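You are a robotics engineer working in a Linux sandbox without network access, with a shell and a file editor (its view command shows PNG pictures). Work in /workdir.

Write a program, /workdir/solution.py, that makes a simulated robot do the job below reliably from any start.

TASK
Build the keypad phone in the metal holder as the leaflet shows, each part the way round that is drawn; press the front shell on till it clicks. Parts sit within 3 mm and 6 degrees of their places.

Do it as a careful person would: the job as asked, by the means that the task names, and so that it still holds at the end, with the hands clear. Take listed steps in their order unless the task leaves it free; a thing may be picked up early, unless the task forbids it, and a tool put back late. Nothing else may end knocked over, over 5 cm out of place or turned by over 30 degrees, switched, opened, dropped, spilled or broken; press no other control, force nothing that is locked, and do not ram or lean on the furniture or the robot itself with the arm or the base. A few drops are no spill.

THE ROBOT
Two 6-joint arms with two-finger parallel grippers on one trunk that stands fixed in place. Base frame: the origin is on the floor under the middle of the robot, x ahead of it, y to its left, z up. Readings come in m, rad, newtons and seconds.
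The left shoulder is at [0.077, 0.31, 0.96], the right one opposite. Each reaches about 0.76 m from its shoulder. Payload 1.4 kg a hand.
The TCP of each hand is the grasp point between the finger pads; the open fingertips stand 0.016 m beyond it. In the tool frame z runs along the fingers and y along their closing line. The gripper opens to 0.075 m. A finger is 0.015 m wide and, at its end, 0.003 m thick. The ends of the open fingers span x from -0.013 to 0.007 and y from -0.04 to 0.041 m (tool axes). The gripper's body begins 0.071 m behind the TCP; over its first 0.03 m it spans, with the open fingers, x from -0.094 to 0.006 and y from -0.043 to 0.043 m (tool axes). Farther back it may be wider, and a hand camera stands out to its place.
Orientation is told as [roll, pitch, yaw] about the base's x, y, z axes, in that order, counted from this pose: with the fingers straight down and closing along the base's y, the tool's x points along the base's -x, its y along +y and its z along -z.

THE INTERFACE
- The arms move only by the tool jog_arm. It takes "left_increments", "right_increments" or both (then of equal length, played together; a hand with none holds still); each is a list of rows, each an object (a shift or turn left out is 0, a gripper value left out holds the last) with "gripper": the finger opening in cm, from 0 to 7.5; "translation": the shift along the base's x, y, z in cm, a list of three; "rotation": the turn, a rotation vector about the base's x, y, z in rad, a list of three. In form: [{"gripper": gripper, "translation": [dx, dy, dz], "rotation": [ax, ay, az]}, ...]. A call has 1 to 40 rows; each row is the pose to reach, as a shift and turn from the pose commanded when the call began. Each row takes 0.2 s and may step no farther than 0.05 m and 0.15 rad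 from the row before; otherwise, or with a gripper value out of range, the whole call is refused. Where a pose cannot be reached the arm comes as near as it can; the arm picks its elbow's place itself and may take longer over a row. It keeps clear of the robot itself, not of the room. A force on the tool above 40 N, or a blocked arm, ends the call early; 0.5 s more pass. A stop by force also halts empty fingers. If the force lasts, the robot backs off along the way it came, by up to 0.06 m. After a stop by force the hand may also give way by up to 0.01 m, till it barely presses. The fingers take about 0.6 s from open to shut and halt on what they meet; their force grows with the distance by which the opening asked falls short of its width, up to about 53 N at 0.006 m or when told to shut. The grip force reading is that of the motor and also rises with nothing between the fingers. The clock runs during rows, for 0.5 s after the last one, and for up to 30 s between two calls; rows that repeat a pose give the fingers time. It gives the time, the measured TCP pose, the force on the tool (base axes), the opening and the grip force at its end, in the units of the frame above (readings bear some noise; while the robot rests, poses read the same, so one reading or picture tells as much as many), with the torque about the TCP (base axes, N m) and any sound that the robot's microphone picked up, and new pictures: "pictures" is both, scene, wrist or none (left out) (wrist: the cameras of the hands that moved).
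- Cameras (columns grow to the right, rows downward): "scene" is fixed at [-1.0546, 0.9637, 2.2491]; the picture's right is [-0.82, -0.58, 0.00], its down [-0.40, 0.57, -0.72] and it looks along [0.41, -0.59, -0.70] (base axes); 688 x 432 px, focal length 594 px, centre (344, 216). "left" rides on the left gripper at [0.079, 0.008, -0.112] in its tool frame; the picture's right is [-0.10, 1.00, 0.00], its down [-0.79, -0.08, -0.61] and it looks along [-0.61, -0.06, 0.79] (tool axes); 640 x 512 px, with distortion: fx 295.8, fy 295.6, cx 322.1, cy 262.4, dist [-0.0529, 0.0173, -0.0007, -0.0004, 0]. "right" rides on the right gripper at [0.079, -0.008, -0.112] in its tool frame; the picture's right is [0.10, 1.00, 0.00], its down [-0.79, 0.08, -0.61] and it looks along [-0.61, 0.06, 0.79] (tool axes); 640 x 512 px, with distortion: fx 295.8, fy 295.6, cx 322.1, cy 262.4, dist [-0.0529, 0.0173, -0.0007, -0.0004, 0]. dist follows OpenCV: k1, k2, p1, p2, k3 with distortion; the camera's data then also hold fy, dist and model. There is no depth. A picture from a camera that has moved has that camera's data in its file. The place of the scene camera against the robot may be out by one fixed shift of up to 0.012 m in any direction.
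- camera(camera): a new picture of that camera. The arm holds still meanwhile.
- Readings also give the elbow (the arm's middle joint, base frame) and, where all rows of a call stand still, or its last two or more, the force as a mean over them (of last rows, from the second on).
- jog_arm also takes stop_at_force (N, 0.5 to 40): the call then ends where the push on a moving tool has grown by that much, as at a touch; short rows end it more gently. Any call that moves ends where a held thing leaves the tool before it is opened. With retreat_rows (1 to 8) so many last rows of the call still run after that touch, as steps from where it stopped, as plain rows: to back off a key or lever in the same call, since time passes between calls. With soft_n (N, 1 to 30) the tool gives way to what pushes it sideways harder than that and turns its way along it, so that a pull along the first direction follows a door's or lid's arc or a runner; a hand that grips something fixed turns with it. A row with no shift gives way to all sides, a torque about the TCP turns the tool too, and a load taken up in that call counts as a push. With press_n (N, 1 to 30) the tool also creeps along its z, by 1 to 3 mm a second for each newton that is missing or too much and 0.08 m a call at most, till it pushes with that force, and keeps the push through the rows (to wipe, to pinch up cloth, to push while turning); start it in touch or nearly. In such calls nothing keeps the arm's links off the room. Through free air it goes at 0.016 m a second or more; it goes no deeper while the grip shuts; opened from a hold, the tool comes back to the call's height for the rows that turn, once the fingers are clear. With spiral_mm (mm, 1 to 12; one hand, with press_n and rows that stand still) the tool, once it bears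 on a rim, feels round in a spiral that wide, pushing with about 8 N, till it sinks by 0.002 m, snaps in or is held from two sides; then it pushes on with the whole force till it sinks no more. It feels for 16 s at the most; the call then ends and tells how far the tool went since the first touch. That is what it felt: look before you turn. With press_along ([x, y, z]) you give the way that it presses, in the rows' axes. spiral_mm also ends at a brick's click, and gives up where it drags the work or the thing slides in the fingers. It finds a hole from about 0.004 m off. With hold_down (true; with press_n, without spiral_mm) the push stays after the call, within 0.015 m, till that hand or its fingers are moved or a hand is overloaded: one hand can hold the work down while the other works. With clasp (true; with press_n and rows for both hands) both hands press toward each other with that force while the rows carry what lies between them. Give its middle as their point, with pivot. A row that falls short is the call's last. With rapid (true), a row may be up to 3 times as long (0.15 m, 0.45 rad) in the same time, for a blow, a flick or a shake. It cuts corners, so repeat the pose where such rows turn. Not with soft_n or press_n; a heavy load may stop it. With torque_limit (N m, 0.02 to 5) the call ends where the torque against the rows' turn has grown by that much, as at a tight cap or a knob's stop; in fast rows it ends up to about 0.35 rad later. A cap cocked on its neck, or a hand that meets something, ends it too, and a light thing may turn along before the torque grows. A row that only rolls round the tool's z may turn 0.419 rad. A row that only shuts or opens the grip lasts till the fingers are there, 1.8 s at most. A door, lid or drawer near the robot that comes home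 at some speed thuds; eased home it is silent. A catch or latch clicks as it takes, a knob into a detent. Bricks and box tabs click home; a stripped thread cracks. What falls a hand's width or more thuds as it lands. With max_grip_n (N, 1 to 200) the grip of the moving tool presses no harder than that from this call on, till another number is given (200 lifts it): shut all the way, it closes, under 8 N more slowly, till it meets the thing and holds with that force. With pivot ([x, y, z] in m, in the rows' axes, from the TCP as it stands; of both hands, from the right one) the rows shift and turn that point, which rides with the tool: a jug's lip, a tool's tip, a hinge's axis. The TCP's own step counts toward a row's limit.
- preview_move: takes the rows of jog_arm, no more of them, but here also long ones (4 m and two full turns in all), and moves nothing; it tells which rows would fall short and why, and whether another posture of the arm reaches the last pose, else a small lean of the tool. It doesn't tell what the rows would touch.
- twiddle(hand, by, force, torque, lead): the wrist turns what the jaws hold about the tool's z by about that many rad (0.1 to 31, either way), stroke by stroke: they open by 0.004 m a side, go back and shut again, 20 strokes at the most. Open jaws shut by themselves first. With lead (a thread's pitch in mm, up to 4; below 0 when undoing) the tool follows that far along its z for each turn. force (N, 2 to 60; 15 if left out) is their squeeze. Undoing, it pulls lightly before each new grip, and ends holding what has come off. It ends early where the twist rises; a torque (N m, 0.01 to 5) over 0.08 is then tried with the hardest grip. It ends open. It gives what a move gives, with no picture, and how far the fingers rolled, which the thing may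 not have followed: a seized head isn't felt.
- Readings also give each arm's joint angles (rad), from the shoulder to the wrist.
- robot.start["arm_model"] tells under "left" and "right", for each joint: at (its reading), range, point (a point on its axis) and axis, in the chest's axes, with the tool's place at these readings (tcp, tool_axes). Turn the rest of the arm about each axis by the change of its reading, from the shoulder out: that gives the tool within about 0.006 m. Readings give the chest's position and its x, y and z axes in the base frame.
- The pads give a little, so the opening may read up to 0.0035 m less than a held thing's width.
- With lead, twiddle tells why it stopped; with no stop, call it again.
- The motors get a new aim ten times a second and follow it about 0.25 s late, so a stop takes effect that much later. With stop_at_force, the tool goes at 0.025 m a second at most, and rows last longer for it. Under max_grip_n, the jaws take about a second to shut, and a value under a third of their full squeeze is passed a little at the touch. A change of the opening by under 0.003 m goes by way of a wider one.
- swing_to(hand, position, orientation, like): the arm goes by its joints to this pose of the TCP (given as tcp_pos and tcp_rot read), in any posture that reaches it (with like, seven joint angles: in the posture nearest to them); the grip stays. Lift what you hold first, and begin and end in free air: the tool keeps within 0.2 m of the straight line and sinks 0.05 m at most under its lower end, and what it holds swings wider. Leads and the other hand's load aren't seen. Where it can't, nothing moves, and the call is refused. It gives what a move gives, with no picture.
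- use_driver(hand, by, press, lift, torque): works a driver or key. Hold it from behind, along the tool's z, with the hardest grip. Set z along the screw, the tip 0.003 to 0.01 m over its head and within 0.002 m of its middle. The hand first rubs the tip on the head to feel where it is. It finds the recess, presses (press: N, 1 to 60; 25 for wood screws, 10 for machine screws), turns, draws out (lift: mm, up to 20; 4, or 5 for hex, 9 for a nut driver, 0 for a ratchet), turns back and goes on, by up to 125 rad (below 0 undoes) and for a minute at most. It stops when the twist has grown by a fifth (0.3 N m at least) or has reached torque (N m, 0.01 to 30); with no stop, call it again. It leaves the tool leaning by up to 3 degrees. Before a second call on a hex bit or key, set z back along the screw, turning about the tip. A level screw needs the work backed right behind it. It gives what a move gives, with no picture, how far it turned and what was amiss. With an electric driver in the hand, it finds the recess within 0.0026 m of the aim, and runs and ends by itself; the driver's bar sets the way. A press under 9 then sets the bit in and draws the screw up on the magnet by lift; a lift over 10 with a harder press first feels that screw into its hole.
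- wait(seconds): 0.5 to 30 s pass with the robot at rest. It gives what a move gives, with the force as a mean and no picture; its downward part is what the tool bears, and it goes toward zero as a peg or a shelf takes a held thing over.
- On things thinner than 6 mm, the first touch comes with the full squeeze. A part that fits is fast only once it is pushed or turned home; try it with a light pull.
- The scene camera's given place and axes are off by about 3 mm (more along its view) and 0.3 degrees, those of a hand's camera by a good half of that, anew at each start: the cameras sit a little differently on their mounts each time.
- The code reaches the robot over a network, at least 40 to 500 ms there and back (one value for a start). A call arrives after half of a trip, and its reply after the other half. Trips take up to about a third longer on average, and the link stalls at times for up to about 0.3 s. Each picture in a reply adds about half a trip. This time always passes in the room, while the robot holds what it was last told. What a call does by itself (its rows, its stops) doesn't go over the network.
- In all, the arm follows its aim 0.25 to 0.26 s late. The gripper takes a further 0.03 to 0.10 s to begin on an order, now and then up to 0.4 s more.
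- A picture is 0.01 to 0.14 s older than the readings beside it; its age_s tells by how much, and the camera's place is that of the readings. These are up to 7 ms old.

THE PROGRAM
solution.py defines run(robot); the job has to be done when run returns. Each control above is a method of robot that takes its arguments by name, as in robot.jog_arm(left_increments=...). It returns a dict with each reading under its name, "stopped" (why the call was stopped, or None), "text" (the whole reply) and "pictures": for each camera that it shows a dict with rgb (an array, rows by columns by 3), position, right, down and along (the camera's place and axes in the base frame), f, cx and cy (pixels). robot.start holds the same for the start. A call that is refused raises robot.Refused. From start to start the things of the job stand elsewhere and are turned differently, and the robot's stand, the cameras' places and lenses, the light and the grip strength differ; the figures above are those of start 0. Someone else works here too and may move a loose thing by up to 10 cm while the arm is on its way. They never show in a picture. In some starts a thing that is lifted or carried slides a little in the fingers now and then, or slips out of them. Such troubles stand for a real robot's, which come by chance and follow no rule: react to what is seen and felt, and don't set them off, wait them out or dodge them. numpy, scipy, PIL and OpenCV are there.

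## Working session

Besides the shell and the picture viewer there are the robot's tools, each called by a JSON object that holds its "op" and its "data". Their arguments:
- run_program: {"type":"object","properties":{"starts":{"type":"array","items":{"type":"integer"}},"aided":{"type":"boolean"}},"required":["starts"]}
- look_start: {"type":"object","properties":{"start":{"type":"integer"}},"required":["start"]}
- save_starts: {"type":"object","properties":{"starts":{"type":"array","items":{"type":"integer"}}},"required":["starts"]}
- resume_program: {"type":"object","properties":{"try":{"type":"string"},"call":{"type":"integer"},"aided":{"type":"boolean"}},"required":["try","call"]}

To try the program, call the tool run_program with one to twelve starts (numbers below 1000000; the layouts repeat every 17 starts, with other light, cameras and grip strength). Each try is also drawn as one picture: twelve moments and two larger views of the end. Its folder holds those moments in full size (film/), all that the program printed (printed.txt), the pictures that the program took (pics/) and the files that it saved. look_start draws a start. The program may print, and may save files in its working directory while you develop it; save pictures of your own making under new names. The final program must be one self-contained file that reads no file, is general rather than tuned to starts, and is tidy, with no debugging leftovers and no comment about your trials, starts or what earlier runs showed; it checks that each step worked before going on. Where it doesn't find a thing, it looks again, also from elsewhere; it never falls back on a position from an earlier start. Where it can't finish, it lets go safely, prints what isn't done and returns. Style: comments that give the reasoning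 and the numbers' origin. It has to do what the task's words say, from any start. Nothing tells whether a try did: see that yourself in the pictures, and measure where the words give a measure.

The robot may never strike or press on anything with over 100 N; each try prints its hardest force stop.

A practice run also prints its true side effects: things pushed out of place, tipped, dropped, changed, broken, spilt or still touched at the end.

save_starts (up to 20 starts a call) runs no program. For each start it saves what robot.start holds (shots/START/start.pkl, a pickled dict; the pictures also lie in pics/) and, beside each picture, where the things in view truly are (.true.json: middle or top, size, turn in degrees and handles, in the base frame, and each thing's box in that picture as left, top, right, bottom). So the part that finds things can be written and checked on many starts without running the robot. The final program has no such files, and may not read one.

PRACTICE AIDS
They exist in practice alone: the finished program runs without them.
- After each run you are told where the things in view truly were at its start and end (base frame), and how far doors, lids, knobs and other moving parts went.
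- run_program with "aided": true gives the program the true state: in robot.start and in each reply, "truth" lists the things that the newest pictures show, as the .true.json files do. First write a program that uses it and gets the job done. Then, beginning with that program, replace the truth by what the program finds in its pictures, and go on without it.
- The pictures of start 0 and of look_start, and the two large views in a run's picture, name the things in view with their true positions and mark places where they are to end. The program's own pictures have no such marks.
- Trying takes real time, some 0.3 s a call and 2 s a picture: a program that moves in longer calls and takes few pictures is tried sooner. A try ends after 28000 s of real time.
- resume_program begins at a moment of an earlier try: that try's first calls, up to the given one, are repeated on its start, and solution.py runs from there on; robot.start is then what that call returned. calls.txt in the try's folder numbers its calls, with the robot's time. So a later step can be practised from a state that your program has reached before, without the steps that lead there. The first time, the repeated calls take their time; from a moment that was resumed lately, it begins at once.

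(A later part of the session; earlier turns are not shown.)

```bash
cd /workdir; cat src/c_vision.py src/e_world.py
```

```text
# --------------------------------------------------------------------------
# Pictures: finding shapes and fitting them.
# --------------------------------------------------------------------------

WORK_AREA = (170, 720, -340, 380)    # x and y between which things are sought


def sample(image, pixels):
    grid = pixels.reshape(len(pixels), -1, 2).astype(np.float32)
    values = cv2.remap(image, grid[..., 0], grid[..., 1], cv2.INTER_LINEAR,
                       borderMode=cv2.BORDER_REPLICATE)
    return values.reshape(*pixels.shape[:-1], -1)


def contrast(change, shape, which, lenient):
    """How well changes of log colour, inward across edges, agree with their cues.

    In the fingers' shadow a light thing may be darker than its ground, so
    with lenient any change counts at an outline, though for less.
    """
    agreement = (change * shape.cues[which][:, None]).sum(2)
    if not lenient:
        return agreement
    return np.maximum(agreement, 0.35 * norm(change, axis=2) * (shape.group[which] == 0)[:, None])


class Fit:
    """A shape's pose in the camera's axes, and what the edges say about it."""

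    def __init__(self, pose, shape, shown, found, weights, pull, cost):
        self.pose = pose
        self.shown, self.found = shown, found    # indices of edge points
        self.weights, self.pull = weights, pull  # normal equations of a twist from the pose
        self.cost = cost                         # squared sigmas from the expected pose
        self.share = len(found) / len(shown)
        totals = np.bincount(shape.group[shown], minlength=len(shape.groups))
        hits = np.bincount(shape.group[found], minlength=len(shape.groups))
        self.shares = {name: hit / total for name, hit, total in zip(shape.groups, hits, totals)
                       if total >= 4}
        self.merit = len(found) - 0.5 * len(shown) - 0.25 * cost


class Picture:
    def __init__(self, data):
        self.rgb = data['rgb'].astype(np.float32)
        self.log = np.log(self.rgb + 20)         # the 20 keeps noise in the dark small
        self.focal = np.array([data['f'], data.get('fy', data['f'])])
        self.centre = np.array([data['cx'], data['cy']])
        self.distortion = data.get('dist', np.zeros(5))
        self.limit = np.array(self.rgb.shape[1::-1])
        self.slopes = {}

    def project(self, points):
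        k1, k2, p1, p2, k3 = self.distortion
        depth = np.maximum(points[..., 2], 1.0)
        x, y = np.clip(points[..., 0] / depth, -2, 2), np.clip(points[..., 1] / depth, -2, 2)
        r = x * x + y * y
        return self.centre + self.focal * np.stack(
            [x * k + 2 * p1 * x * y + p2 * (r + 2 * x * x),
             y * k + 2 * p2 * x * y + p1 * (r + 2 * y * y)], -1)

    def covers(self, points):
        pixels = self.project(points)
        return ((pixels > 6) & (pixels < self.limit - 7)).all(-1) & (points[..., 2] > 30)

    def edges(self, shape, pose, which):
        """Pixels of edge points, their outward normals, and pixels moved per twist."""
        points = shape.points[which]
        pixels = self.project(mapped(pose, points))
        rate = np.stack([self.project(mapped(pose, points + 0.01 * axis)) - pixels
                         for axis in np.eye(3)], -1) / 0.01
        normals = (rate @ shape.tangents[which][..., None])[:, ::-1, 0] * [1, -1]
        normals /= norm(normals, axis=1, keepdims=True)
        outward = (rate @ shape.outward[which][..., None])[..., 0]
        normals *= np.where((normals * outward).sum(1, keepdims=True) < 0, -1, 1)
        return pixels, normals, np.concatenate([rate, np.cross(points[:, None], rate)], -1)

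    def match(self, shape, pose, which, reach, lenient):
        """Seeks each edge along its normal, up to reach pixels away."""
        pixels, normals, _ = self.edges(shape, pose, which)
        offsets = np.arange(-reach - 2.5, reach + 2.6, 0.5)
        line = pixels[:, None] + offsets[:, None] * normals[:, None]
        beside = normals[:, None, ::-1] * [1, -1]
        profile = sum(sample(self.rgb, line + k * beside) for k in (-1, 0, 1)) / 3
        logs = np.log(profile + 20)
        drop, offsets = contrast(logs[:, 3:-7] - logs[:, 7:-3], shape, which, lenient), offsets[5:-5]
        nearness = np.exp(-0.5 * (offsets / (0.9 * reach)) ** 2)
        best = (np.minimum(drop, 0.5 + 0.2 * drop) * nearness).argmax(1)
        rows = np.arange(len(best))
        strength = drop[rows, best]
        # The cue picks the edge; its exact place is the steepest change of the
        # plain colours, since logarithms would pull it to the darker side.
        window = profile[rows[:, None], best[:, None] + np.arange(11)]
        difference = window[:, 1:3].mean(1) - window[:, 8:10].mean(1)
        level = (window * difference[:, None]).sum(2)
        slope = level[:, :-2] - level[:, 2:]
        peak = slope[:, 2:7].argmax(1) + 2
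        a, b, c = (slope[rows, peak + k] for k in (-1, 0, 1))
        fraction = np.clip(0.5 * (a - c) / np.minimum(a - 2 * b + c, -1e-6), -1, 1)
        targets = pixels + normals * (offsets[best] + 0.5 * (peak - 4 + fraction))[:, None]
        good = (strength > 0.07) & (b >= a) & (b >= c)      # grain gives about 0.02
        return which[good], targets[good], np.minimum(1, strength[good] / 0.25)

    def slope(self, blur):
        if blur not in self.slopes:
            smooth = cv2.GaussianBlur(self.log, (0, 0), blur)
            self.slopes[blur] = [cv2.Sobel(smooth, cv2.CV_32F, *order) * blur / 8
                                 for order in ((1, 0), (0, 1))]
        return self.slopes[blur]

    def scan(self, shape, pose, which, doubt, lenient):
        """Tries a grid of poses within three sigmas; gives the best few and the grid's step."""
        which = which[::max(1, len(which) // 70)]
        pixels, normals, rate = self.edges(shape, pose, which)
        root = np.linalg.cholesky(doubt)
        effect = (normals[:, None] @ rate)[:, 0] @ root / math.sqrt(len(which))
        _, sizes, axes = np.linalg.svd(effect, full_matrices=False)
        step = 1.0
        while np.prod(2 * np.floor(3 * sizes / step) + 1) > 6000:
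            step *= 1.15
        steps = [np.arange(-n, n + 1) for n in np.floor(3 * sizes / step)]
        grid = np.stack(np.meshgrid(*steps), -1).reshape(-1, len(sizes))
        sigmas = grid * step / np.maximum(sizes, 1e-9)
        near = norm(sigmas, axis=1) < 4
        grid, sigmas = grid[near], sigmas[near]
        twists = sigmas @ axes @ root.T
        moved = pixels[:, None] + (rate @ twists.T).transpose(0, 2, 1)
        slopes = self.slope(1 if step < 2.2 else 2 if step < 4.5 else 4)
        change = -sum(sample(slopes[k], moved) * normals[:, k, None, None] for k in (0, 1))
        score = np.tanh(contrast(change, shape, which, lenient) / 0.05).mean(0) - 0.004 * (sigmas ** 2).sum(1)
        poses = []
        while len(poses) < 3 and score.max() > -1:
            best = score.argmax()
            poses.append(pose @ motion(twists[best]))
            score[norm(grid - grid[best], axis=1) < 2.5] = -2
        return poses, step

    def refine(self, shape, pose, expected, doubt, visible, reach, lenient):
        """Robust least squares on the edges, held by the expected pose."""
        stiffness = inv(doubt)
        for reach in [r for r in (9, 6, 4, 3) if r <= reach] + [2, 1.5]:
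            shown = visible(pose)
            if len(shown) < 8:
                return None
            which, targets, strength = self.match(shape, pose, shown, reach, lenient)
            if len(which) < 6:
                return None
            for last in (False, False, True):
                pixels, normals, rate = self.edges(shape, pose, which)
                errors = ((targets - pixels) * normals).sum(1)
                # Blur and shading make a group of edges look too wide or too
                # narrow as a whole, by some 0.25 px: one more unknown each.
                rows = np.c_[(normals[:, None] @ rate)[:, 0],
                             shape.group[which][:, None] == np.arange(len(shape.groups))]
                trust = strength / (1 + (errors / max(0.45, reach / 3.5)) ** 2) ** 1.5 / 0.4 ** 2
                matrix, vector = rows.T @ (rows * trust[:, None]), rows.T @ (trust * errors)
                coupling = matrix[:6, 6:] @ inv(matrix[6:, 6:] + np.eye(len(shape.groups)) / 0.25 ** 2)
                weights = matrix[:6, :6] - coupling @ matrix[6:, :6]
                pull = vector[:6] - coupling @ vector[6:]
                away = twist(inv(expected) @ pose)
                if not last:
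                    pose = pose @ motion(np.linalg.solve(weights + stiffness, pull - stiffness @ away))
        found = which[np.abs(errors) < 0.75]
        return Fit(pose, shape, shown, found, weights, pull, away @ stiffness @ away)

    def fit(self, shape, expected, doubt, visible, scope=None, lenient=False):
        """The best fit near the expected pose, or None. Scope narrows the first scan."""
        shown = visible(expected)
        if len(shown) < 8:
            return None
        starts, step = self.scan(shape, expected, shown, doubt if scope is None else scope, lenient)
        best = None
        for start in starts:
            fit = self.refine(shape, start, expected, doubt, visible, 1.5 * step + 1.5, lenient)
            if fit and (best is None or fit.merit > best.merit):
                best = fit
            if best and best.share > 0.8:
                break
        return best

    def proposals(self, shape, camera, height, blocked):
        """Level poses at which the shape's top matches the picture, seen from above."""
        radius = norm(shape.size[:2]) / 2
        cell = float(np.clip(radius / 22, 1.0, 6.0))
        span = 1.3 * (camera[2, 3] - height) + 80         # farther out the view is too slanting
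        xs, ys = (np.arange(max(WORK_AREA[2 * k], camera[k, 3] - span),
                            min(WORK_AREA[2 * k + 1], camera[k, 3] + span), cell) for k in (0, 1))
        if min(len(xs), len(ys)) < 8:
            return []
        plane = np.stack([*np.meshgrid(xs, ys), np.full((len(ys), len(xs)), height + shape.size[2])], -1)
        points = mapped(inv(camera), plane)
        pixels = self.project(points)
        free = self.covers(points) & (sample(blocked, pixels)[..., 0] < 0.5)
        plan = sample(cv2.GaussianBlur(self.log, (0, 0), 0.5 * cell), pixels)
        half = int(radius / cell) + 2

        @functools.cache
        def field(cue):
            """Direction in which the cue falls, fading out where it hardly does."""
            level = cv2.GaussianBlur((plan @ cue).astype(np.float32), (0, 0), 0.7)
            slope = np.stack([cv2.Sobel(level, cv2.CV_32F, *order) / 8 for order in ((1, 0), (0, 1))])
            return -slope * free / np.sqrt((slope ** 2).sum(0) + 0.04 ** 2)

        @functools.cache
        def agreement(cue, sixteenth):
            angle = sixteenth * math.pi / 8
            cosine = field(cue)[0] * math.cos(angle) + field(cue)[1] * math.sin(angle)
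            return np.pad(cosine * np.abs(cosine), half).astype(np.float32)

        top = np.flatnonzero(shape.kind != FOOT)
        top = top[np.linspace(0, len(top) - 1, min(len(top), 110)).astype(int)]
        # Steps of yaw that move the corners by two cells.
        yaws = np.linspace(0, math.tau / shape.turns,
                           math.ceil(math.pi * radius / cell / shape.turns), endpoint=False)
        best, best_yaw = np.full(free.shape, -1.0), np.zeros(free.shape)
        for yaw in yaws:
            spots = np.round(mapped(flat(yaw=yaw), shape.points[top]) / cell + half).astype(int)
            angles = np.arctan2(shape.outward[top, 1], shape.outward[top, 0]) + yaw
            score = np.zeros(free.shape, np.float32)
            for (column, row, _), cue, angle in zip(spots, shape.cues[top], angles):
                values = agreement(tuple(cue), round(angle * 8 / math.pi) % 16)
                score += values[row:row + len(ys), column:column + len(xs)]
            score /= len(top)
            best_yaw[score > best] = yaw
            best = np.maximum(best, score)
        poses = []
        # A large thing may be half covered, and any long edge matches a part of it.
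        while len(poses) < 4 + min(radius, 90) / 5 and best.max() > 0.08:
            row, column = np.unravel_index(best.argmax(), best.shape)
            poses.append(flat(xs[column], ys[row], height, best_yaw[row, column]))
            cv2.circle(best, (int(column), int(row)), 4, -1, -1)
        return poses


# --------------------------------------------------------------------------
# What is where.
# --------------------------------------------------------------------------

class Thing:
    def __init__(self, name, shape, height=STAND, lying=(6, 2)):
        self.name, self.shape = name, shape
        self.height = height         # where its underside is expected,
        self.lying = lying           # and how sure that and its levelness are (mm, degrees)
        self.estimate = None         # its pose in the room, or in the hand that holds it
        self.known = False
        self.hand = None
        self.fit = None              # the fit that confirmed it in the last picture


class World:
    def __init__(self, robot, things):
        self.kalman = Filter()
        self.arms = [Arm(robot, side, self.kalman) for side in ('left', 'right')]
        self.things = things
        for thing in things:
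            thing.estimate = self.kalman.add(np.eye(4), np.eye(6))
        self.arm = self.picture = None       # the newest picture, and whose it is

    def locate(self, thing):
        pose, rows = thing.estimate.value, self.kalman.rows(thing.estimate)
        if thing.hand is None:
            return pose, rows
        tool, tool_rows = thing.hand.tool()
        return tool @ pose, rows + adjoint(inv(pose)) @ tool_rows

    def pose(self, thing):
        return self.locate(thing)[0]

    def relative(self, base, thing):
        """A thing's pose and rows in the axes of a (pose, rows) pair."""
        pose, rows = self.locate(thing)
        pose = inv(base[0]) @ pose
        return pose, rows - adjoint(inv(pose)) @ base[1]

    def hand_over(self, thing, hand):
        """From now on the thing moves with this hand; with None, it stays where it is."""
        self.kalman.recast(thing.estimate, *(self.relative(hand.tool(), thing) if hand else self.locate(thing)))
        thing.hand = hand

    def turn(self, thing, yaw):
        """Counts a thing's axes as turned, where it looks the same so."""
        self.kalman.recast(thing.estimate, thing.estimate.value @ flat(yaw=yaw),
                           adjoint(flat(yaw=-yaw)) @ self.kalman.rows(thing.estimate))

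    def centre(self, part, grip):
        """Closing fingers push a part into their middle and turn it flat against them."""
        into_part = adjoint(inv(part.estimate.value))
        self.kalman.loosen(part.estimate, into_part @ np.diag([0.5, 3, 0.4, 0.05, 0.015, 0.1]) ** 2 @ into_part.T)
        squeeze = into_part @ np.diag([50, 0.15, 50, 0.015, 1, 0.008]) ** 2 @ into_part.T
        self.kalman.update(lambda: (part.estimate.value, self.kalman.rows(part.estimate)),
                           inv(grip), inv(squeeze), np.zeros(6))

    def pin(self, thing, base, place, play):
        """Takes in that a thing is at a place on a base, within a play (a covariance)."""
        self.kalman.update(lambda: self.relative(self.locate(base), thing), place, inv(play), np.zeros(6))

    def neighbours(self, pose, distance, but):
        return [thing for thing in self.things if thing.known and thing is not but and
                norm((self.pose(thing) - pose)[:2, 3]) < distance + norm(thing.shape.size[:2]) / 2]

    def visibility(self, thing, pose):
        """A function that tells which of the thing's edge points the newest picture shows."""
        camera, shape = self.arm.camera()[0], thing.shape
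        screens = [(gripper_solids(self.arm.opening), self.arm.mount.value, 1.5)]
        for other in self.neighbours(camera @ pose, norm(shape.size[:2]) / 2 + 50, thing):
            screens.append((other.shape.solids, inv(self.pose(other)) @ camera, 0.4))

        def visible(pose):
            points = mapped(pose, shape.points)
            shown = shape.facing(inv(pose)[:3, 3]) & self.picture.covers(points)
            points *= 1 - 2 / norm(points, axis=1, keepdims=True)    # clear of what it lies on
            for solids, frame, margin in screens:
                shown[shown] = ~hidden(solids, frame[:3, 3], mapped(frame, points[shown]), margin)
            return np.flatnonzero(shown)
        return visible

    def fit_floor(self, shape, pose):
        """The errors of a fit that no number of edge points averages away."""
        distance, size = norm(pose[:3, 3]), norm(shape.size[:2])
        blur = 0.25 * distance / self.picture.focal[0]
        ray = pose[:3, 3] @ pose[:3, :3] / distance
        floor = np.diag([blur] * 3 + [2.5 * blur / size] * 3) ** 2
        # A small thing's size in the picture errs alike every time, so it tells little of its distance.
        floor[:3, :3] += np.outer(ray, ray) * ((1.5 + (45 / size) ** 2) * blur * distance / size) ** 2
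        return floor

    def take_in(self, fit, shape, predict):
        soften = inv(np.eye(6) + fit.weights @ self.fit_floor(shape, fit.pose))
        self.kalman.update(predict, fit.pose, soften @ fit.weights, soften @ fit.pull)

    def fit_known(self, thing, leeway=0):
        """A known thing's fit where it is expected, or None."""
        expected, rows = self.relative(self.arm.camera(), thing)
        if norm(expected[:3, 3]) > 330 + thing.shape.size[1]:
            return None
        doubt = self.kalman.doubt(rows) + self.fit_floor(thing.shape, expected) + leeway
        held = thing.hand is not None        # then it lies in the fingers' shadow
        fit = self.picture.fit(thing.shape, expected, doubt, self.visibility(thing, expected), lenient=held)
        if not fit or len(fit.found) < 10 or fit.share < (0.35 if held else 0.58) or fit.cost > 25:
            return None
        # Sought more than some 9 mm around, a few edges may fit anything.
        return fit if np.trace(doubt[:2, :2]) < 2 * 3 ** 2 or self.plausible(thing, fit) else None

    def track(self, thing, leeway=0, least=0):
        """Confirms a known thing; with leeway (a covariance), also if it has moved that much."""
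        fit = self.fit_known(thing, leeway)
        if not fit or fit.share < least:
            return False
        self.kalman.loosen(thing.estimate, leeway)
        self.take_in(fit, thing.shape, lambda: self.relative(self.arm.camera(), thing))
        thing.fit = fit
        return True

    def look(self, arm):
        """Takes in the picture that came with the arm's last move."""
        self.arm, self.picture = arm, Picture(arm.reply['pictures'][arm.side])
        merits = {}
        for thing in self.things:
            thing.fit = None
            if thing.known and thing.hand in (None, arm):
                fit = self.fit_known(thing)
                merits[thing] = fit.merit if fit else -math.inf
        # The clearest fit goes first: it pins the camera down for the others.
        for thing in sorted(merits, key=merits.get, reverse=True):
            self.track(thing)

    def calibrate(self):
        """The open fingers in the picture tell how the camera sits on the hand."""
        mount, shape = self.arm.mount, fingers_shape(self.arm.opening)

        def predict():
            return inv(mount.value), -adjoint(mount.value) @ self.kalman.rows(mount)
        expected, rows = predict()
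        doubt = self.kalman.doubt(rows) + self.fit_floor(shape, expected)
        fit = self.picture.fit(shape, expected, doubt, lambda pose: np.arange(len(shape.points)))
        if fit and fit.share > 0.7:
            self.take_in(fit, shape, predict)
            return True
        return False

    def plausible(self, thing, fit):
        """Whether a fit is good enough to take for the thing, found anew."""
        shape = thing.shape
        facing = shape.facing(inv(fit.pose)[:3, 3])
        facing, found = (np.bincount(shape.group[which], minlength=len(shape.groups)) for which in (facing, fit.found))
        if (fit.share < 0.68 or min(fit.shares.values()) < 0.4 or (found < np.minimum(10, 0.3 * facing)).any()
                or len(fit.shown) < min(90, 0.55 * facing.sum()) or fit.cost > 20):
            return False
        if thing.name == 'keypad':       # the mended phone has the same keys in a green shell
            around = np.array([(x, y, 4) for x in (-22.5, 22.5) for y in range(-20, 21, 5)])
            colours = sample(self.picture.log, self.picture.project(mapped(fit.pose, around)))
            return np.median(colours @ CUES['green']) < 0.2
        return True

    def seek(self, thing, within=lambda pose: True):
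        """Searches the whole of the newest picture for a thing."""
        camera, camera_rows = self.arm.camera()
        shape, picture = thing.shape, self.picture
        blocked = np.zeros(picture.rgb.shape[:2], np.float32)
        for side in (-1, 1):
            finger = np.r_[FINGER_POINTS, [(x, y, -60) for x in (9, -60) for y in (0, 26)]]
            finger = (finger + [0, self.arm.opening / 2, 0]) * [1, side, 1]
            pixels = picture.project(mapped(inv(self.arm.mount.value), finger))
            cv2.fillConvexPoly(blocked, cv2.convexHull(pixels.astype(np.int32)), 1)
        blocked = cv2.dilate(blocked, np.ones((7, 7)))
        prior = spread(15, *thing.lying, 15)
        best = None
        for pose in filter(within, picture.proposals(shape, camera, thing.height, blocked)):
            fits = []
            # An outline looks the same either way round, so both ways compete.
            for yaw in (0, math.pi) if shape.turns == 1 else (0,):
                expected = inv(camera) @ pose @ flat(yaw=yaw)
                unsure = self.kalman.doubt(adjoint(inv(expected)) @ camera_rows)
                # The proposal is where the picture shows the thing, whatever its distance.
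                ray = expected[:3, 3] @ expected[:3, :3] / norm(expected[:3, 3])
                scope = spread(0.4 + norm(shape.size) / 80, 0.1, thing.lying[1] / 2, 3)
                scope[:3, :3] += np.outer(ray, ray) * (thing.lying[0] ** 2 + unsure[2, 2]) / 2
                scope[3:5, 3:5] += unsure[3:5, 3:5]
                fits.append(picture.fit(shape, expected, prior + unsure,
                                        self.visibility(thing, expected), scope))
            fit = max(filter(None, fits), key=lambda fit: fit.merit, default=None)
            # Of a part that the picture's border cuts, a corner would fit several ways round.
            whole = fit and (shape.size[0] > 80 or picture.covers(mapped(fit.pose, shape.points)).mean() > 0.85)
            if whole and self.plausible(thing, fit) and (best is None or fit.merit > best.merit):
                best = fit
            if best and best.share > 0.85 and len(best.found) > 90:
                break
        if best is None:
            return False
        found = camera @ best.pose
        # The dots and keys of other parts can pass for a small part, but never well.
        if best.share < 0.85 and norm(shape.size) < 30 and any(
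                (np.abs((inv(self.pose(other)) @ found)[:2, 3]) < other.shape.size[:2] / 2 + 3).all()
                for other in self.things if other.known and other.shape.size[0] < 80):
            return False
        self.kalman.reset(thing.estimate, flat(*found[:2, 3], thing.height, yaw_of(found)), prior)
        thing.known, thing.hand, thing.fit = True, None, best
        self.take_in(best, shape, lambda: self.relative(self.arm.camera(), thing))
        return True
```

```bash
cd /workdir; cat src/d_arm.py src/f_plan.py
```

```text
# --------------------------------------------------------------------------
# One Kalman filter for all poses and for the arms' errors.
# --------------------------------------------------------------------------

class Estimate:
    """A pose or a list of numbers, and its slot in the filter."""

    def __init__(self, value, slot):
        self.value, self.slot = value, slot

    def nudge(self, change):
        self.value = self.value @ motion(change) if self.value.ndim == 2 else self.value + change


class Filter:
    def __init__(self):
        self.covariance = np.zeros((0, 0))
        self.estimates = []

    def add(self, value, covariance):
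        size = len(self.covariance)
        estimate = Estimate(value, slice(size, size + len(covariance)))
        self.covariance = np.pad(self.covariance, (0, len(covariance)))
        self.loosen(estimate, covariance)
        self.estimates.append(estimate)
        return estimate

    def rows(self, estimate, block=np.eye(6)):
        rows = np.zeros((len(block), len(self.covariance)))
        rows[:, estimate.slot] = block
        return rows

    def doubt(self, rows):
        return rows @ self.covariance @ rows.T

    def loosen(self, estimate, covariance):
        self.covariance[estimate.slot, estimate.slot] += covariance

    def recast(self, estimate, value, rows):
        """Gives the estimate a new value whose error follows from the old errors by rows."""
        estimate.value = value
        self.covariance[estimate.slot] = rows @ self.covariance
        self.covariance[:, estimate.slot] = self.covariance @ rows.T

    def reset(self, estimate, value, covariance):
        self.recast(estimate, value, 0 * self.rows(estimate))
        self.loosen(estimate, covariance)

    def update(self, predict, measured, weights, pull):
        """Takes in normal equations for a twist from a measured pose.

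        predict() gives that pose as the estimates have it, and its rows.
        """
        total = np.zeros(len(self.covariance))
        for _ in range(3):
            pose, rows = predict()
            gain = self.covariance @ rows.T @ inv(np.eye(6) + weights @ self.doubt(rows))
            change = gain @ (pull + weights @ (twist(inv(pose) @ measured) + rows @ total)) - total
            total += change
            for estimate in self.estimates:
                estimate.nudge(change[estimate.slot])
        self.covariance -= gain @ weights @ rows @ self.covariance
        self.covariance = (self.covariance + self.covariance.T) / 2


# --------------------------------------------------------------------------
# The arms.
# --------------------------------------------------------------------------

FINGERS_DOWN = np.diag([-1.0, 1.0, -1.0, 1.0])
TRANSIT = 812.0          # TCP height at which a held part clears all things by 15 mm
# Friction holds a joint until its command is this far off (rad, from moving each
# joint to and fro). It lands to some 0.6 mm only if it always comes from the same
# side, so every move ends with a glide down, in which each joint first backs off
# by twice its dead band and its backlash.
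DEAD_BAND = np.array([0.0025, 0.009, 0.002, 0.005, 0.004, 0.0035])
BACK_OFF = np.array([0.014, 0.026, 0.010, 0.015, 0.014, 0.012])
GLIDE = 15.0             # as commanded; the dead bands take about half of it
EASING = (1, 0.72, 0.5, 0.32, 0.19, 0.1, 0.04, 0.01, 0)
# What the smooth error model leaves unexplained: a part that changes over some
# 60 mm of way, and the backlash, which is new after every move.
WARP = spread(0.8, 0.8, 0.2, 0.2)
WOBBLE = spread(0.4, 0.35, 0.07, 0.07)


class Stopped(Failure):
    """The robot ended a move early."""


class Chain:
    """Kinematics from the robot's own arm model."""

    def __init__(self, start, side):
        model, moving = start['arm_model'][side], [0, 1, 3, 4, 5, 6]
        chest = np.array(start['chest position'])
        self.mirror = 1 if side == 'right' else -1
        self.at, self.limits, self.axes = (np.array(model[key])[moving] for key in ('at', 'range', 'axis'))
        self.axes /= norm(self.axes, axis=1, keepdims=True)
        self.points = 1000 * (np.array(model['point'])[moving] + chest)
        self.tool = flat(*1000 * (model['tcp'] + chest))
        self.tool[:3, :3] = Rotation.from_matrix(np.transpose(model['tool_axes'])).as_matrix()
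        self.wrist = mapped(inv(self.tool), self.points[3])
        self.span = norm(np.diff(self.points[1:4], axis=0), axis=1).sum()

    def forward(self, joints):
        """The tool's pose, and its twist for a turn of each joint."""
        pose, points, axes = np.eye(4), [], []
        for point, axis, angle in zip(self.points, self.axes, joints - self.at):
            points.append(mapped(pose, point))
            axes.append(pose[:3, :3] @ axis)
            turn = motion(np.r_[0, 0, 0, axis * angle])
            turn[:3, 3] = point - turn[:3, :3] @ point
            pose = pose @ turn
        pose = pose @ self.tool
        shifts = np.cross(axes, pose[:3, 3] - np.array(points))
        return pose, np.hstack([shifts @ pose[:3, :3], np.array(axes) @ pose[:3, :3]]).T

    def heading(self, pose):
        """Bearing of the arm, and the hand's yaw counted on from it without a jump."""
        outward = mapped(pose, self.wrist) - self.points[0]
        bearing = math.atan2(outward[1], outward[0])
        return bearing, bearing + math.remainder(math.atan2(-pose[0, 1], pose[1, 1]) - bearing, math.tau)

    def inverse(self, pose):
        """Joint angles for a pose with the fingers downward; None if it is out of reach."""
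        bearing, yaw = self.heading(pose)
        if abs(yaw - bearing) > 2.3 or norm(mapped(pose, self.wrist) - self.points[1]) > self.span + 45:
            return None
        joints = np.array([self.mirror * bearing, 0.6, 1.4, 0.9, 1.57, self.mirror * (bearing - yaw)])
        for _ in range(16):
            reached, rates = self.forward(joints)
            error = twist(inv(reached) @ pose)
            if np.abs(error).max() < 1e-4:
                return joints
            step = np.linalg.solve(rates.T @ rates + 1e-7 * np.eye(6), rates.T @ error)
            joints += step * min(1, 0.5 / np.abs(step).max())
            if joints[2] < 0.03:
                break
        return None

    def slack(self, joints):
        """How far the nearest joint is from its limit."""
        if joints is None:
            return -1.0
        return min((joints - self.limits[:, 0]).min(), (self.limits[:, 1] - joints).min())


class Arm:
    def __init__(self, robot, side, kalman):
        self.robot, self.side, self.kalman = robot, side, kalman
        self.chain = Chain(robot.start, side)
        self.reading = self.read(robot.start)
        self.opening = 1000 * robot.start[side + '_grip_width']
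        self.command = self.reading
        self.sag = np.zeros(6)       # command less reading in the middle of the dead bands
        self.landings = 0
        self.reply = robot.start
        self.clicked = False         # whether a catch was heard during a move
        # The readings are off by joint offsets, by bending under the arm's weight
        # and by offsets of the shoulder and of the tool, which has most of the 2
        # to 6 degrees. The camera is off its told place by some 2 mm.
        sigmas = [0.012] * 9 + [4] * 3 + [0.006] * 3 + [5] * 3 + [0.05] * 3
        self.errors = kalman.add(np.zeros(len(sigmas)), np.diag(sigmas) ** 2)
        self.warp, self.wobble = kalman.add(np.zeros(6), WARP), kalman.add(np.zeros(6), WOBBLE)
        data = robot.start['pictures'][side]
        camera = flat(*1000 * np.array(data['position']))
        camera[:3, :3] = Rotation.from_matrix(np.c_[data['right'], data['down'], data['along']]).as_matrix()
        self.mount = kalman.add(inv(self.reading) @ camera, spread(2, 2, 0.2, 0.2))
        self.effects = self.error_effects(self.reading)

    def read(self, reply):
        pose = flat(*1000 * np.array(reply[self.side + '_tcp_pos']))
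        pose[:3, :3] = Rotation.from_euler('xyz', reply[self.side + '_tcp_rot']).as_matrix()
        return pose @ FINGERS_DOWN

    def joints(self, pose):
        joints = self.chain.inverse(pose)
        if joints is None:
            raise Failure(f'the {self.side} arm cannot reach')
        return joints

    def error_effects(self, pose):
        """Twist of the tool for each of the arm's errors."""
        rates = self.chain.forward(self.joints(pose))[1]
        levers = (pose[:3, :3] @ rates[:3, 1:4])[2] / 400     # weight's lever about the pitch joints
        shoulder = adjoint(inv(pose) @ flat(*self.chain.points[0]))
        return np.hstack([rates, rates[:, 1:4] * levers, shoulder, np.eye(6)])

    def tool(self):
        """Where the tool truly is, and the filter's rows for that."""
        rows = self.kalman.rows
        pose = self.reading @ motion(self.effects @ self.errors.value + self.warp.value + self.wobble.value)
        return pose, rows(self.errors, self.effects) + rows(self.warp) + rows(self.wobble)

    def camera(self):
        pose, rows = self.tool()
        return pose @ self.mount.value, adjoint(inv(self.mount.value)) @ rows + self.kalman.rows(self.mount)

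    def memory(self, pose):
        """The share of the warp that stays on the way to a reading."""
        way = twist(inv(self.reading) @ pose)
        return math.exp(-((norm(way[:3]) + 100 * norm(way[3:]) + 5) / 60) ** 2)

    def reading_for(self, goal):
        """What will be read when the tool truly is at the goal."""
        pose = goal @ inv(motion(self.effects @ self.errors.value))
        error = self.error_effects(pose) @ self.errors.value + self.memory(pose) * self.warp.value
        return goal @ inv(motion(error))

    def row(self, pose):
        return {'translation': ((pose - self.command)[:3, 3] / 10).tolist(),
                'rotation': twist(pose @ inv(self.command))[3:].tolist()}

    def is_clear(self, goal):
        """Asks the robot whether the hand keeps clear of its body at and above a goal."""
        reading = self.reading_for(goal)
        path = self.line(self.command, raised(reading, 55), coarse=4)
        path.append(flat(-6, 0, -6) @ reading)       # commands lie that far from readings
        reply = self.robot.preview_move(**{self.side + '_increments': list(map(self.row, path))})
        return 'every row is in reach' in reply['text']

    def follow(self, path, opening=None, look=False, wobble=2.0, **options):
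        """Sends a list of commanded poses, one a row. Wobble is a multiple of a landing's."""
        while path:
            # A call has 40 rows at most, and its rotation vectors must not flip at pi.
            rows = list(itertools.takewhile(lambda row: norm(row['rotation']) < 2.5, map(self.row, path[:40])))
            if opening is not None:
                rows = [dict(row, gripper=float(np.clip(opening / 10, 0, 7.5))) for row in rows]
            end, path = path[len(rows) - 1], path[len(rows):]
            if look and not path:
                options['pictures'] = 'wrist'
            self.reply = self.robot.jog_arm(**{self.side + '_increments': rows}, **options)
            self.clicked |= 'snap' in self.reply['text'] or 'click' in self.reply['text']
            reading = self.read(self.reply)
            keep = self.memory(reading)
            self.kalman.recast(self.warp, keep * self.warp.value, keep * self.kalman.rows(self.warp))
            self.kalman.loosen(self.warp, (1 - keep ** 2) * WARP)
            if wobble:
                self.kalman.reset(self.wobble, np.zeros(6), wobble ** 2 * WOBBLE)
            self.reading, self.effects = reading, self.error_effects(reading)
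            self.opening = 1000 * self.reply[self.side + '_grip_width']
            self.command = end
            if self.reply['stopped'] or 'out of reach' in self.reply['text']:
                self.command, self.landings = self.biased(reading, np.zeros(6)), 0
                raise Stopped(self.reply['stopped'] or f'the {self.side} arm fell short')

    def biased(self, reading, sides):
        """The command that leaves the arm at a reading, its joints coming from these sides."""
        return self.chain.forward(self.joints(reading) + self.sag + sides * DEAD_BAND)[0]

    def sinking(self, pose):
        """Joint turns for each mm straight down."""
        rates = self.chain.forward(self.joints(pose))[1]
        return np.linalg.solve(rates, np.r_[-pose[2, :3], 0, 0, 0])

    def line(self, start, end, stride=26.0, coarse=1):
        """Rows from pose to pose that start and end softly and keep a held part level."""
        swing = self.chain.heading(end)[1] - self.chain.heading(start)[1]
        rest = twist(inv(start) @ flat(yaw=-swing) @ end)[3:]
        way = end[:3, 3] - start[:3, 3]
        # The fastest row is 1.5 times the mean, and must stay under 50 mm and 0.15 rad.
        count = math.ceil(max(norm(way) / stride, (abs(swing) + norm(rest)) / 0.09, 1) / coarse)
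        path = []
        for k in np.arange(1, count + 1) / count:
            share = k * k * (3 - 2 * k)
            pose = flat(yaw=share * swing) @ start @ motion(np.r_[0, 0, 0, share * rest])
            pose[:3, 3] = start[:3, 3] + share * way
            path.append(pose)
        return path

    def rise(self, height):
        """Rows straight up. The first takes up the dead bands, or the tool would swerve."""
        sinking = self.sinking(self.reading)
        start = self.biased(self.reading, -np.sign(sinking) * (np.abs(sinking) > 1e-4))
        first = min(height, 12.0)
        path = [start] + self.line(start, raised(start, first), 4)
        return path + (self.line(path[-1], raised(start, height)) if height > first else [])

    def go(self, goal, opening=None, look=True):
        """Brings the tool truly to the goal: by the transit height if it is far."""
        reading = self.reading_for(goal)
        sinking = self.sinking(reading)
        # The joints that going down does not move get fixed sides.
        sides = np.where(np.abs(sinking) > 1e-4, np.sign(sinking), [1, 1, 1, 1, -1, 1])
        joints = self.joints(reading) + self.sag + sides * DEAD_BAND
        aside = sides * np.maximum(0, BACK_OFF - GLIDE * np.abs(sinking))     # is made up early
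        glide = [self.chain.forward(joints - share * GLIDE * sinking - share ** 2 * aside)[0] for share in EASING]
        way = reading - self.reading
        far = norm(way[:2, 3]) > 20 or norm(way[:3, :3]) > 0.35
        lift = TRANSIT - self.reading[2, 3] if far else min(way[2, 3] + GLIDE / 2, 25)
        path = self.rise(lift) if lift > 1 else [self.command]
        if far:
            path += self.line(path[-1], raised(glide[0], max(0, TRANSIT - GLIDE / 2 - reading[2, 3])))
        self.follow(path + self.line(path[-1], glide[0]) + glide, opening, look, wobble=1)
        # How far the command was ahead tells the sag: a mean over the last few landings hereabouts.
        self.landings = min(3, 1 + self.landings * math.exp(-norm(way[:, 3]) / 40 - 3 * norm(way[:3, :3])))
        ahead = joints - self.joints(self.reading) - sides * DEAD_BAND
        sag = np.clip(ahead, -0.04, 0.04)
        self.sag += (sag - self.sag) / self.landings
        # More than that is no sag: the robot has shifted its command, as it does at a stop.
        self.command = self.chain.forward(joints - ahead + sag)[0]

    def sink(self, depth):
        """Goes on straight down after go(), with no joint turning back, and looks."""
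        self.follow([raised(self.command, depth * (share - 1)) for share in EASING[1:]], look=True)

    def rub(self, shift):
        """Shifts the command while circling it, which frees a part that sticks on a chamfer."""
        self.follow([flat(*shift * min(1, k / 6)) @ flat(yaw=k) @ flat(2.5 * math.sin(math.pi * k / 16))
                     @ flat(yaw=-k) @ self.command for k in range(1, 17)], look=True)

    def grip(self, opening, relief=1.0, **options):
        """Works the fingers. First a share of the push is taken off, or their shaking lets the arm creep."""
        rest = self.command @ motion(relief * twist(inv(self.command) @ self.biased(self.reading, np.zeros(6))))
        self.follow(self.line(self.command, rest, 3), wobble=0)
        self.follow([rest] * 2, opening, wobble=0, **options)


# --------------------------------------------------------------------------
# Choosing how to move a part.
# --------------------------------------------------------------------------

LEANS = np.arange(0, 41, 5) * DEGREE     # beyond 40 degrees the camera comes too low
PAD = np.array([(x, 0, FINGERTIP[2] - back) for back in np.arange(0, 12, 0.5)
                for x in np.arange(7, -6 - 0.7 * back, -0.5)])
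GAPS = (1.6, 2.5, 4.5)                   # the gripper takes no step under 3 mm
BENCH = np.array([[0, 0, 1, -TABLE]])


def hand_pose(x, y, z, yaw=0.0, lean=0.0):
    """Fingers down, and leaning so that they point away from the camera's side."""
    return flat(x, y, z, yaw) @ motion([0, 0, 0, 0, -lean, 0]) @ FINGERS_DOWN


class Grip:
    """A way to hold a part: where the tool is in the part's axes."""

    def __init__(self, quarter, lean, width, top, tip, along):
        self.width, self.lean, self.tip = width, lean, tip
        self.family = quarter, along
        pose = hand_pose(0, 0, 0, 0, lean)
        pose = raised(pose, tip - mapped(pose, FINGERTIP)[2])
        pad = mapped(pose, PAD)
        # The stretch of the pads that touches the part lies around the point along it.
        self.pose = flat(yaw=quarter * math.pi / 2) @ flat(along - pad[pad[:, 2] < top, 0].mean()) @ pose
        self.cost = 0.0


class Part(Thing):
    def __init__(self, name, shape, parent, seat, entry, holds, **lying):
        super().__init__(name, shape, **lying)
        self.parent = parent
        self.seats = [flat(*seat, math.tau * k / shape.turns) for k in range(shape.turns)]
        self.entry = entry           # how high over its seat it must be to pass the guides
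        self.home = None             # (mat, pose on it) where it is laid out
        self.rests = []              # (thing, pose on it) where it can wait for a new grip
        self.installed = False
        self.grips = []
        # A hold is the fingertips' height over the underside, then for holds off
        # the middle: how far off, and the width and height of what is gripped.
        for rank, (tip, *other) in enumerate(holds):
            for quarter, lean in itertools.product(range(4), LEANS):
                along, width, top = other or (0, shape.size[1 - quarter % 2], shape.size[2])
                # Under 10 mm the first touch comes with the full squeeze, and the fingers hide the part.
                if 10 < width < 60 and (quarter % 2 or not other):
                    self.grips.append(Grip(quarter, lean, width, top, tip, along))
                    self.grips[-1].cost = rank + 0.3 * abs(lean / DEGREE - 10) / 5


class Move:
    """Taking a part with a grip to a pose on another thing."""

    def __init__(self, arm, grip, gaps, base, place, seating, cost):
        self.arm, self.grip = arm, grip
        self.gaps = gaps             # between fingers and part, before taking it and after leaving it
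        self.base, self.place, self.seating, self.cost = base, place, seating, cost


class Planner:
    def __init__(self, world, is_clear):
        self.world, self.is_clear = world, is_clear

    def room(self, part, pose, grip, gap, solids):
        """How far the fingers, opened by the gap, stay from everything beside them."""
        points = np.concatenate([(FINGER_POINTS + [0, grip.width / 2 + out, 0]) * [1, side, 1]
                                 for side in (-1, 1) for out in (0, gap)])
        points = mapped(pose @ grip.pose, points)
        room = 9.0
        for solid in solids:
            distances = points @ solid[:, :3].T + solid[:, 3]
            # Heights are known better, and a soft arm may brush a top: 0.3 mm do there.
            distances[:, solid[:, 2] > 0.9] *= 5
            room = min(room, distances.max(1).min())
        return room

    def options(self, part, pose):
        """The cost and the fingers' gap for each arm and grip that can hold the part at a pose."""
        solids = [BENCH]
        for thing in self.world.neighbours(pose, 110, part):
            solids += [solid @ inv(self.world.pose(thing)) for solid in thing.shape.solids]
        options = {}
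        for grip in part.grips:
            slacks = {}
            for arm in self.world.arms:
                joints = arm.chain.inverse(raised(pose @ grip.pose, 25))
                if arm.chain.slack(joints) > 0.09 and joints[2] > 0.4:
                    # Near a joint's end, or with a straight elbow, the arm is hard to steer.
                    slacks[arm] = 0.1 / arm.chain.slack(joints) + 4 * max(0, 0.9 - joints[2])
            if slacks:
                room, gap = max((min(self.room(part, pose, grip, gap, solids), gap + 1), gap) for gap in GAPS)
                if room > 0.7:
                    options.update({(arm, grip): (cost + 3 * max(0, 2.2 - room) + 0.3 * (max(GAPS) - gap), gap)
                                    for arm, cost in slacks.items()})
        return options

    def moves(self, part, start, taking, base, place, seating):
        """All moves from a pose with these options to a place, the best first."""
        end = self.world.pose(base) @ place
        leaving = self.options(part, end)
        turn = abs(yaw_of(inv(start) @ end))
        return sorted((Move(*key, (taking[key][1], leaving[key][1]), base, place, seating,
                            key[1].cost + taking[key][0] + leaving[key][0] + 0.3 * turn)
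                       for key in taking if key in leaving), key=lambda move: move.cost)

    def plan(self, part, start):
        """The next move: into the seat if one grip does it, or else onto a rest; or None."""
        answers = {}

        def is_clear(arm, grip, pose):
            known = answers.setdefault((arm, grip.family, pose.tobytes()), {})
            if grip.lean not in known:
                # More lean only brings the hand nearer to the trunk.
                known[grip.lean] = (all(clear for lean, clear in known.items() if lean < grip.lean)
                                    and self.is_clear(arm, pose @ grip.pose))
            return known[grip.lean]

        def first_clear(moves, start):
            for move in moves:
                ends = (start, self.world.pose(move.base) @ move.place)
                if all(is_clear(move.arm, move.grip, end) for end in ends):
                    return move
            return None

        def seating(start):
            taking = self.options(part, start)
            moves = [move for seat in part.seats for move in self.moves(part, start, taking, part.parent, seat, True)]
            return sorted(moves, key=lambda move: move.cost), taking

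        moves, taking = seating(start)
        best = first_clear(moves, start)
        limit = best.cost if best else math.inf
        for base, place in part.rests if limit > 6 else ():
            if base.known:
                rest = self.world.pose(base) @ place
                first, second = self.moves(part, start, taking, base, place, False), seating(rest)[0]
                if first and second and first[0].cost + second[0].cost + 4 < limit:
                    first, second = first_clear(first, start), first_clear(second, rest)
                    if first and second and first.cost + second.cost + 4 < limit:
                        best, limit = first, first.cost + second.cost + 4
        return best
```

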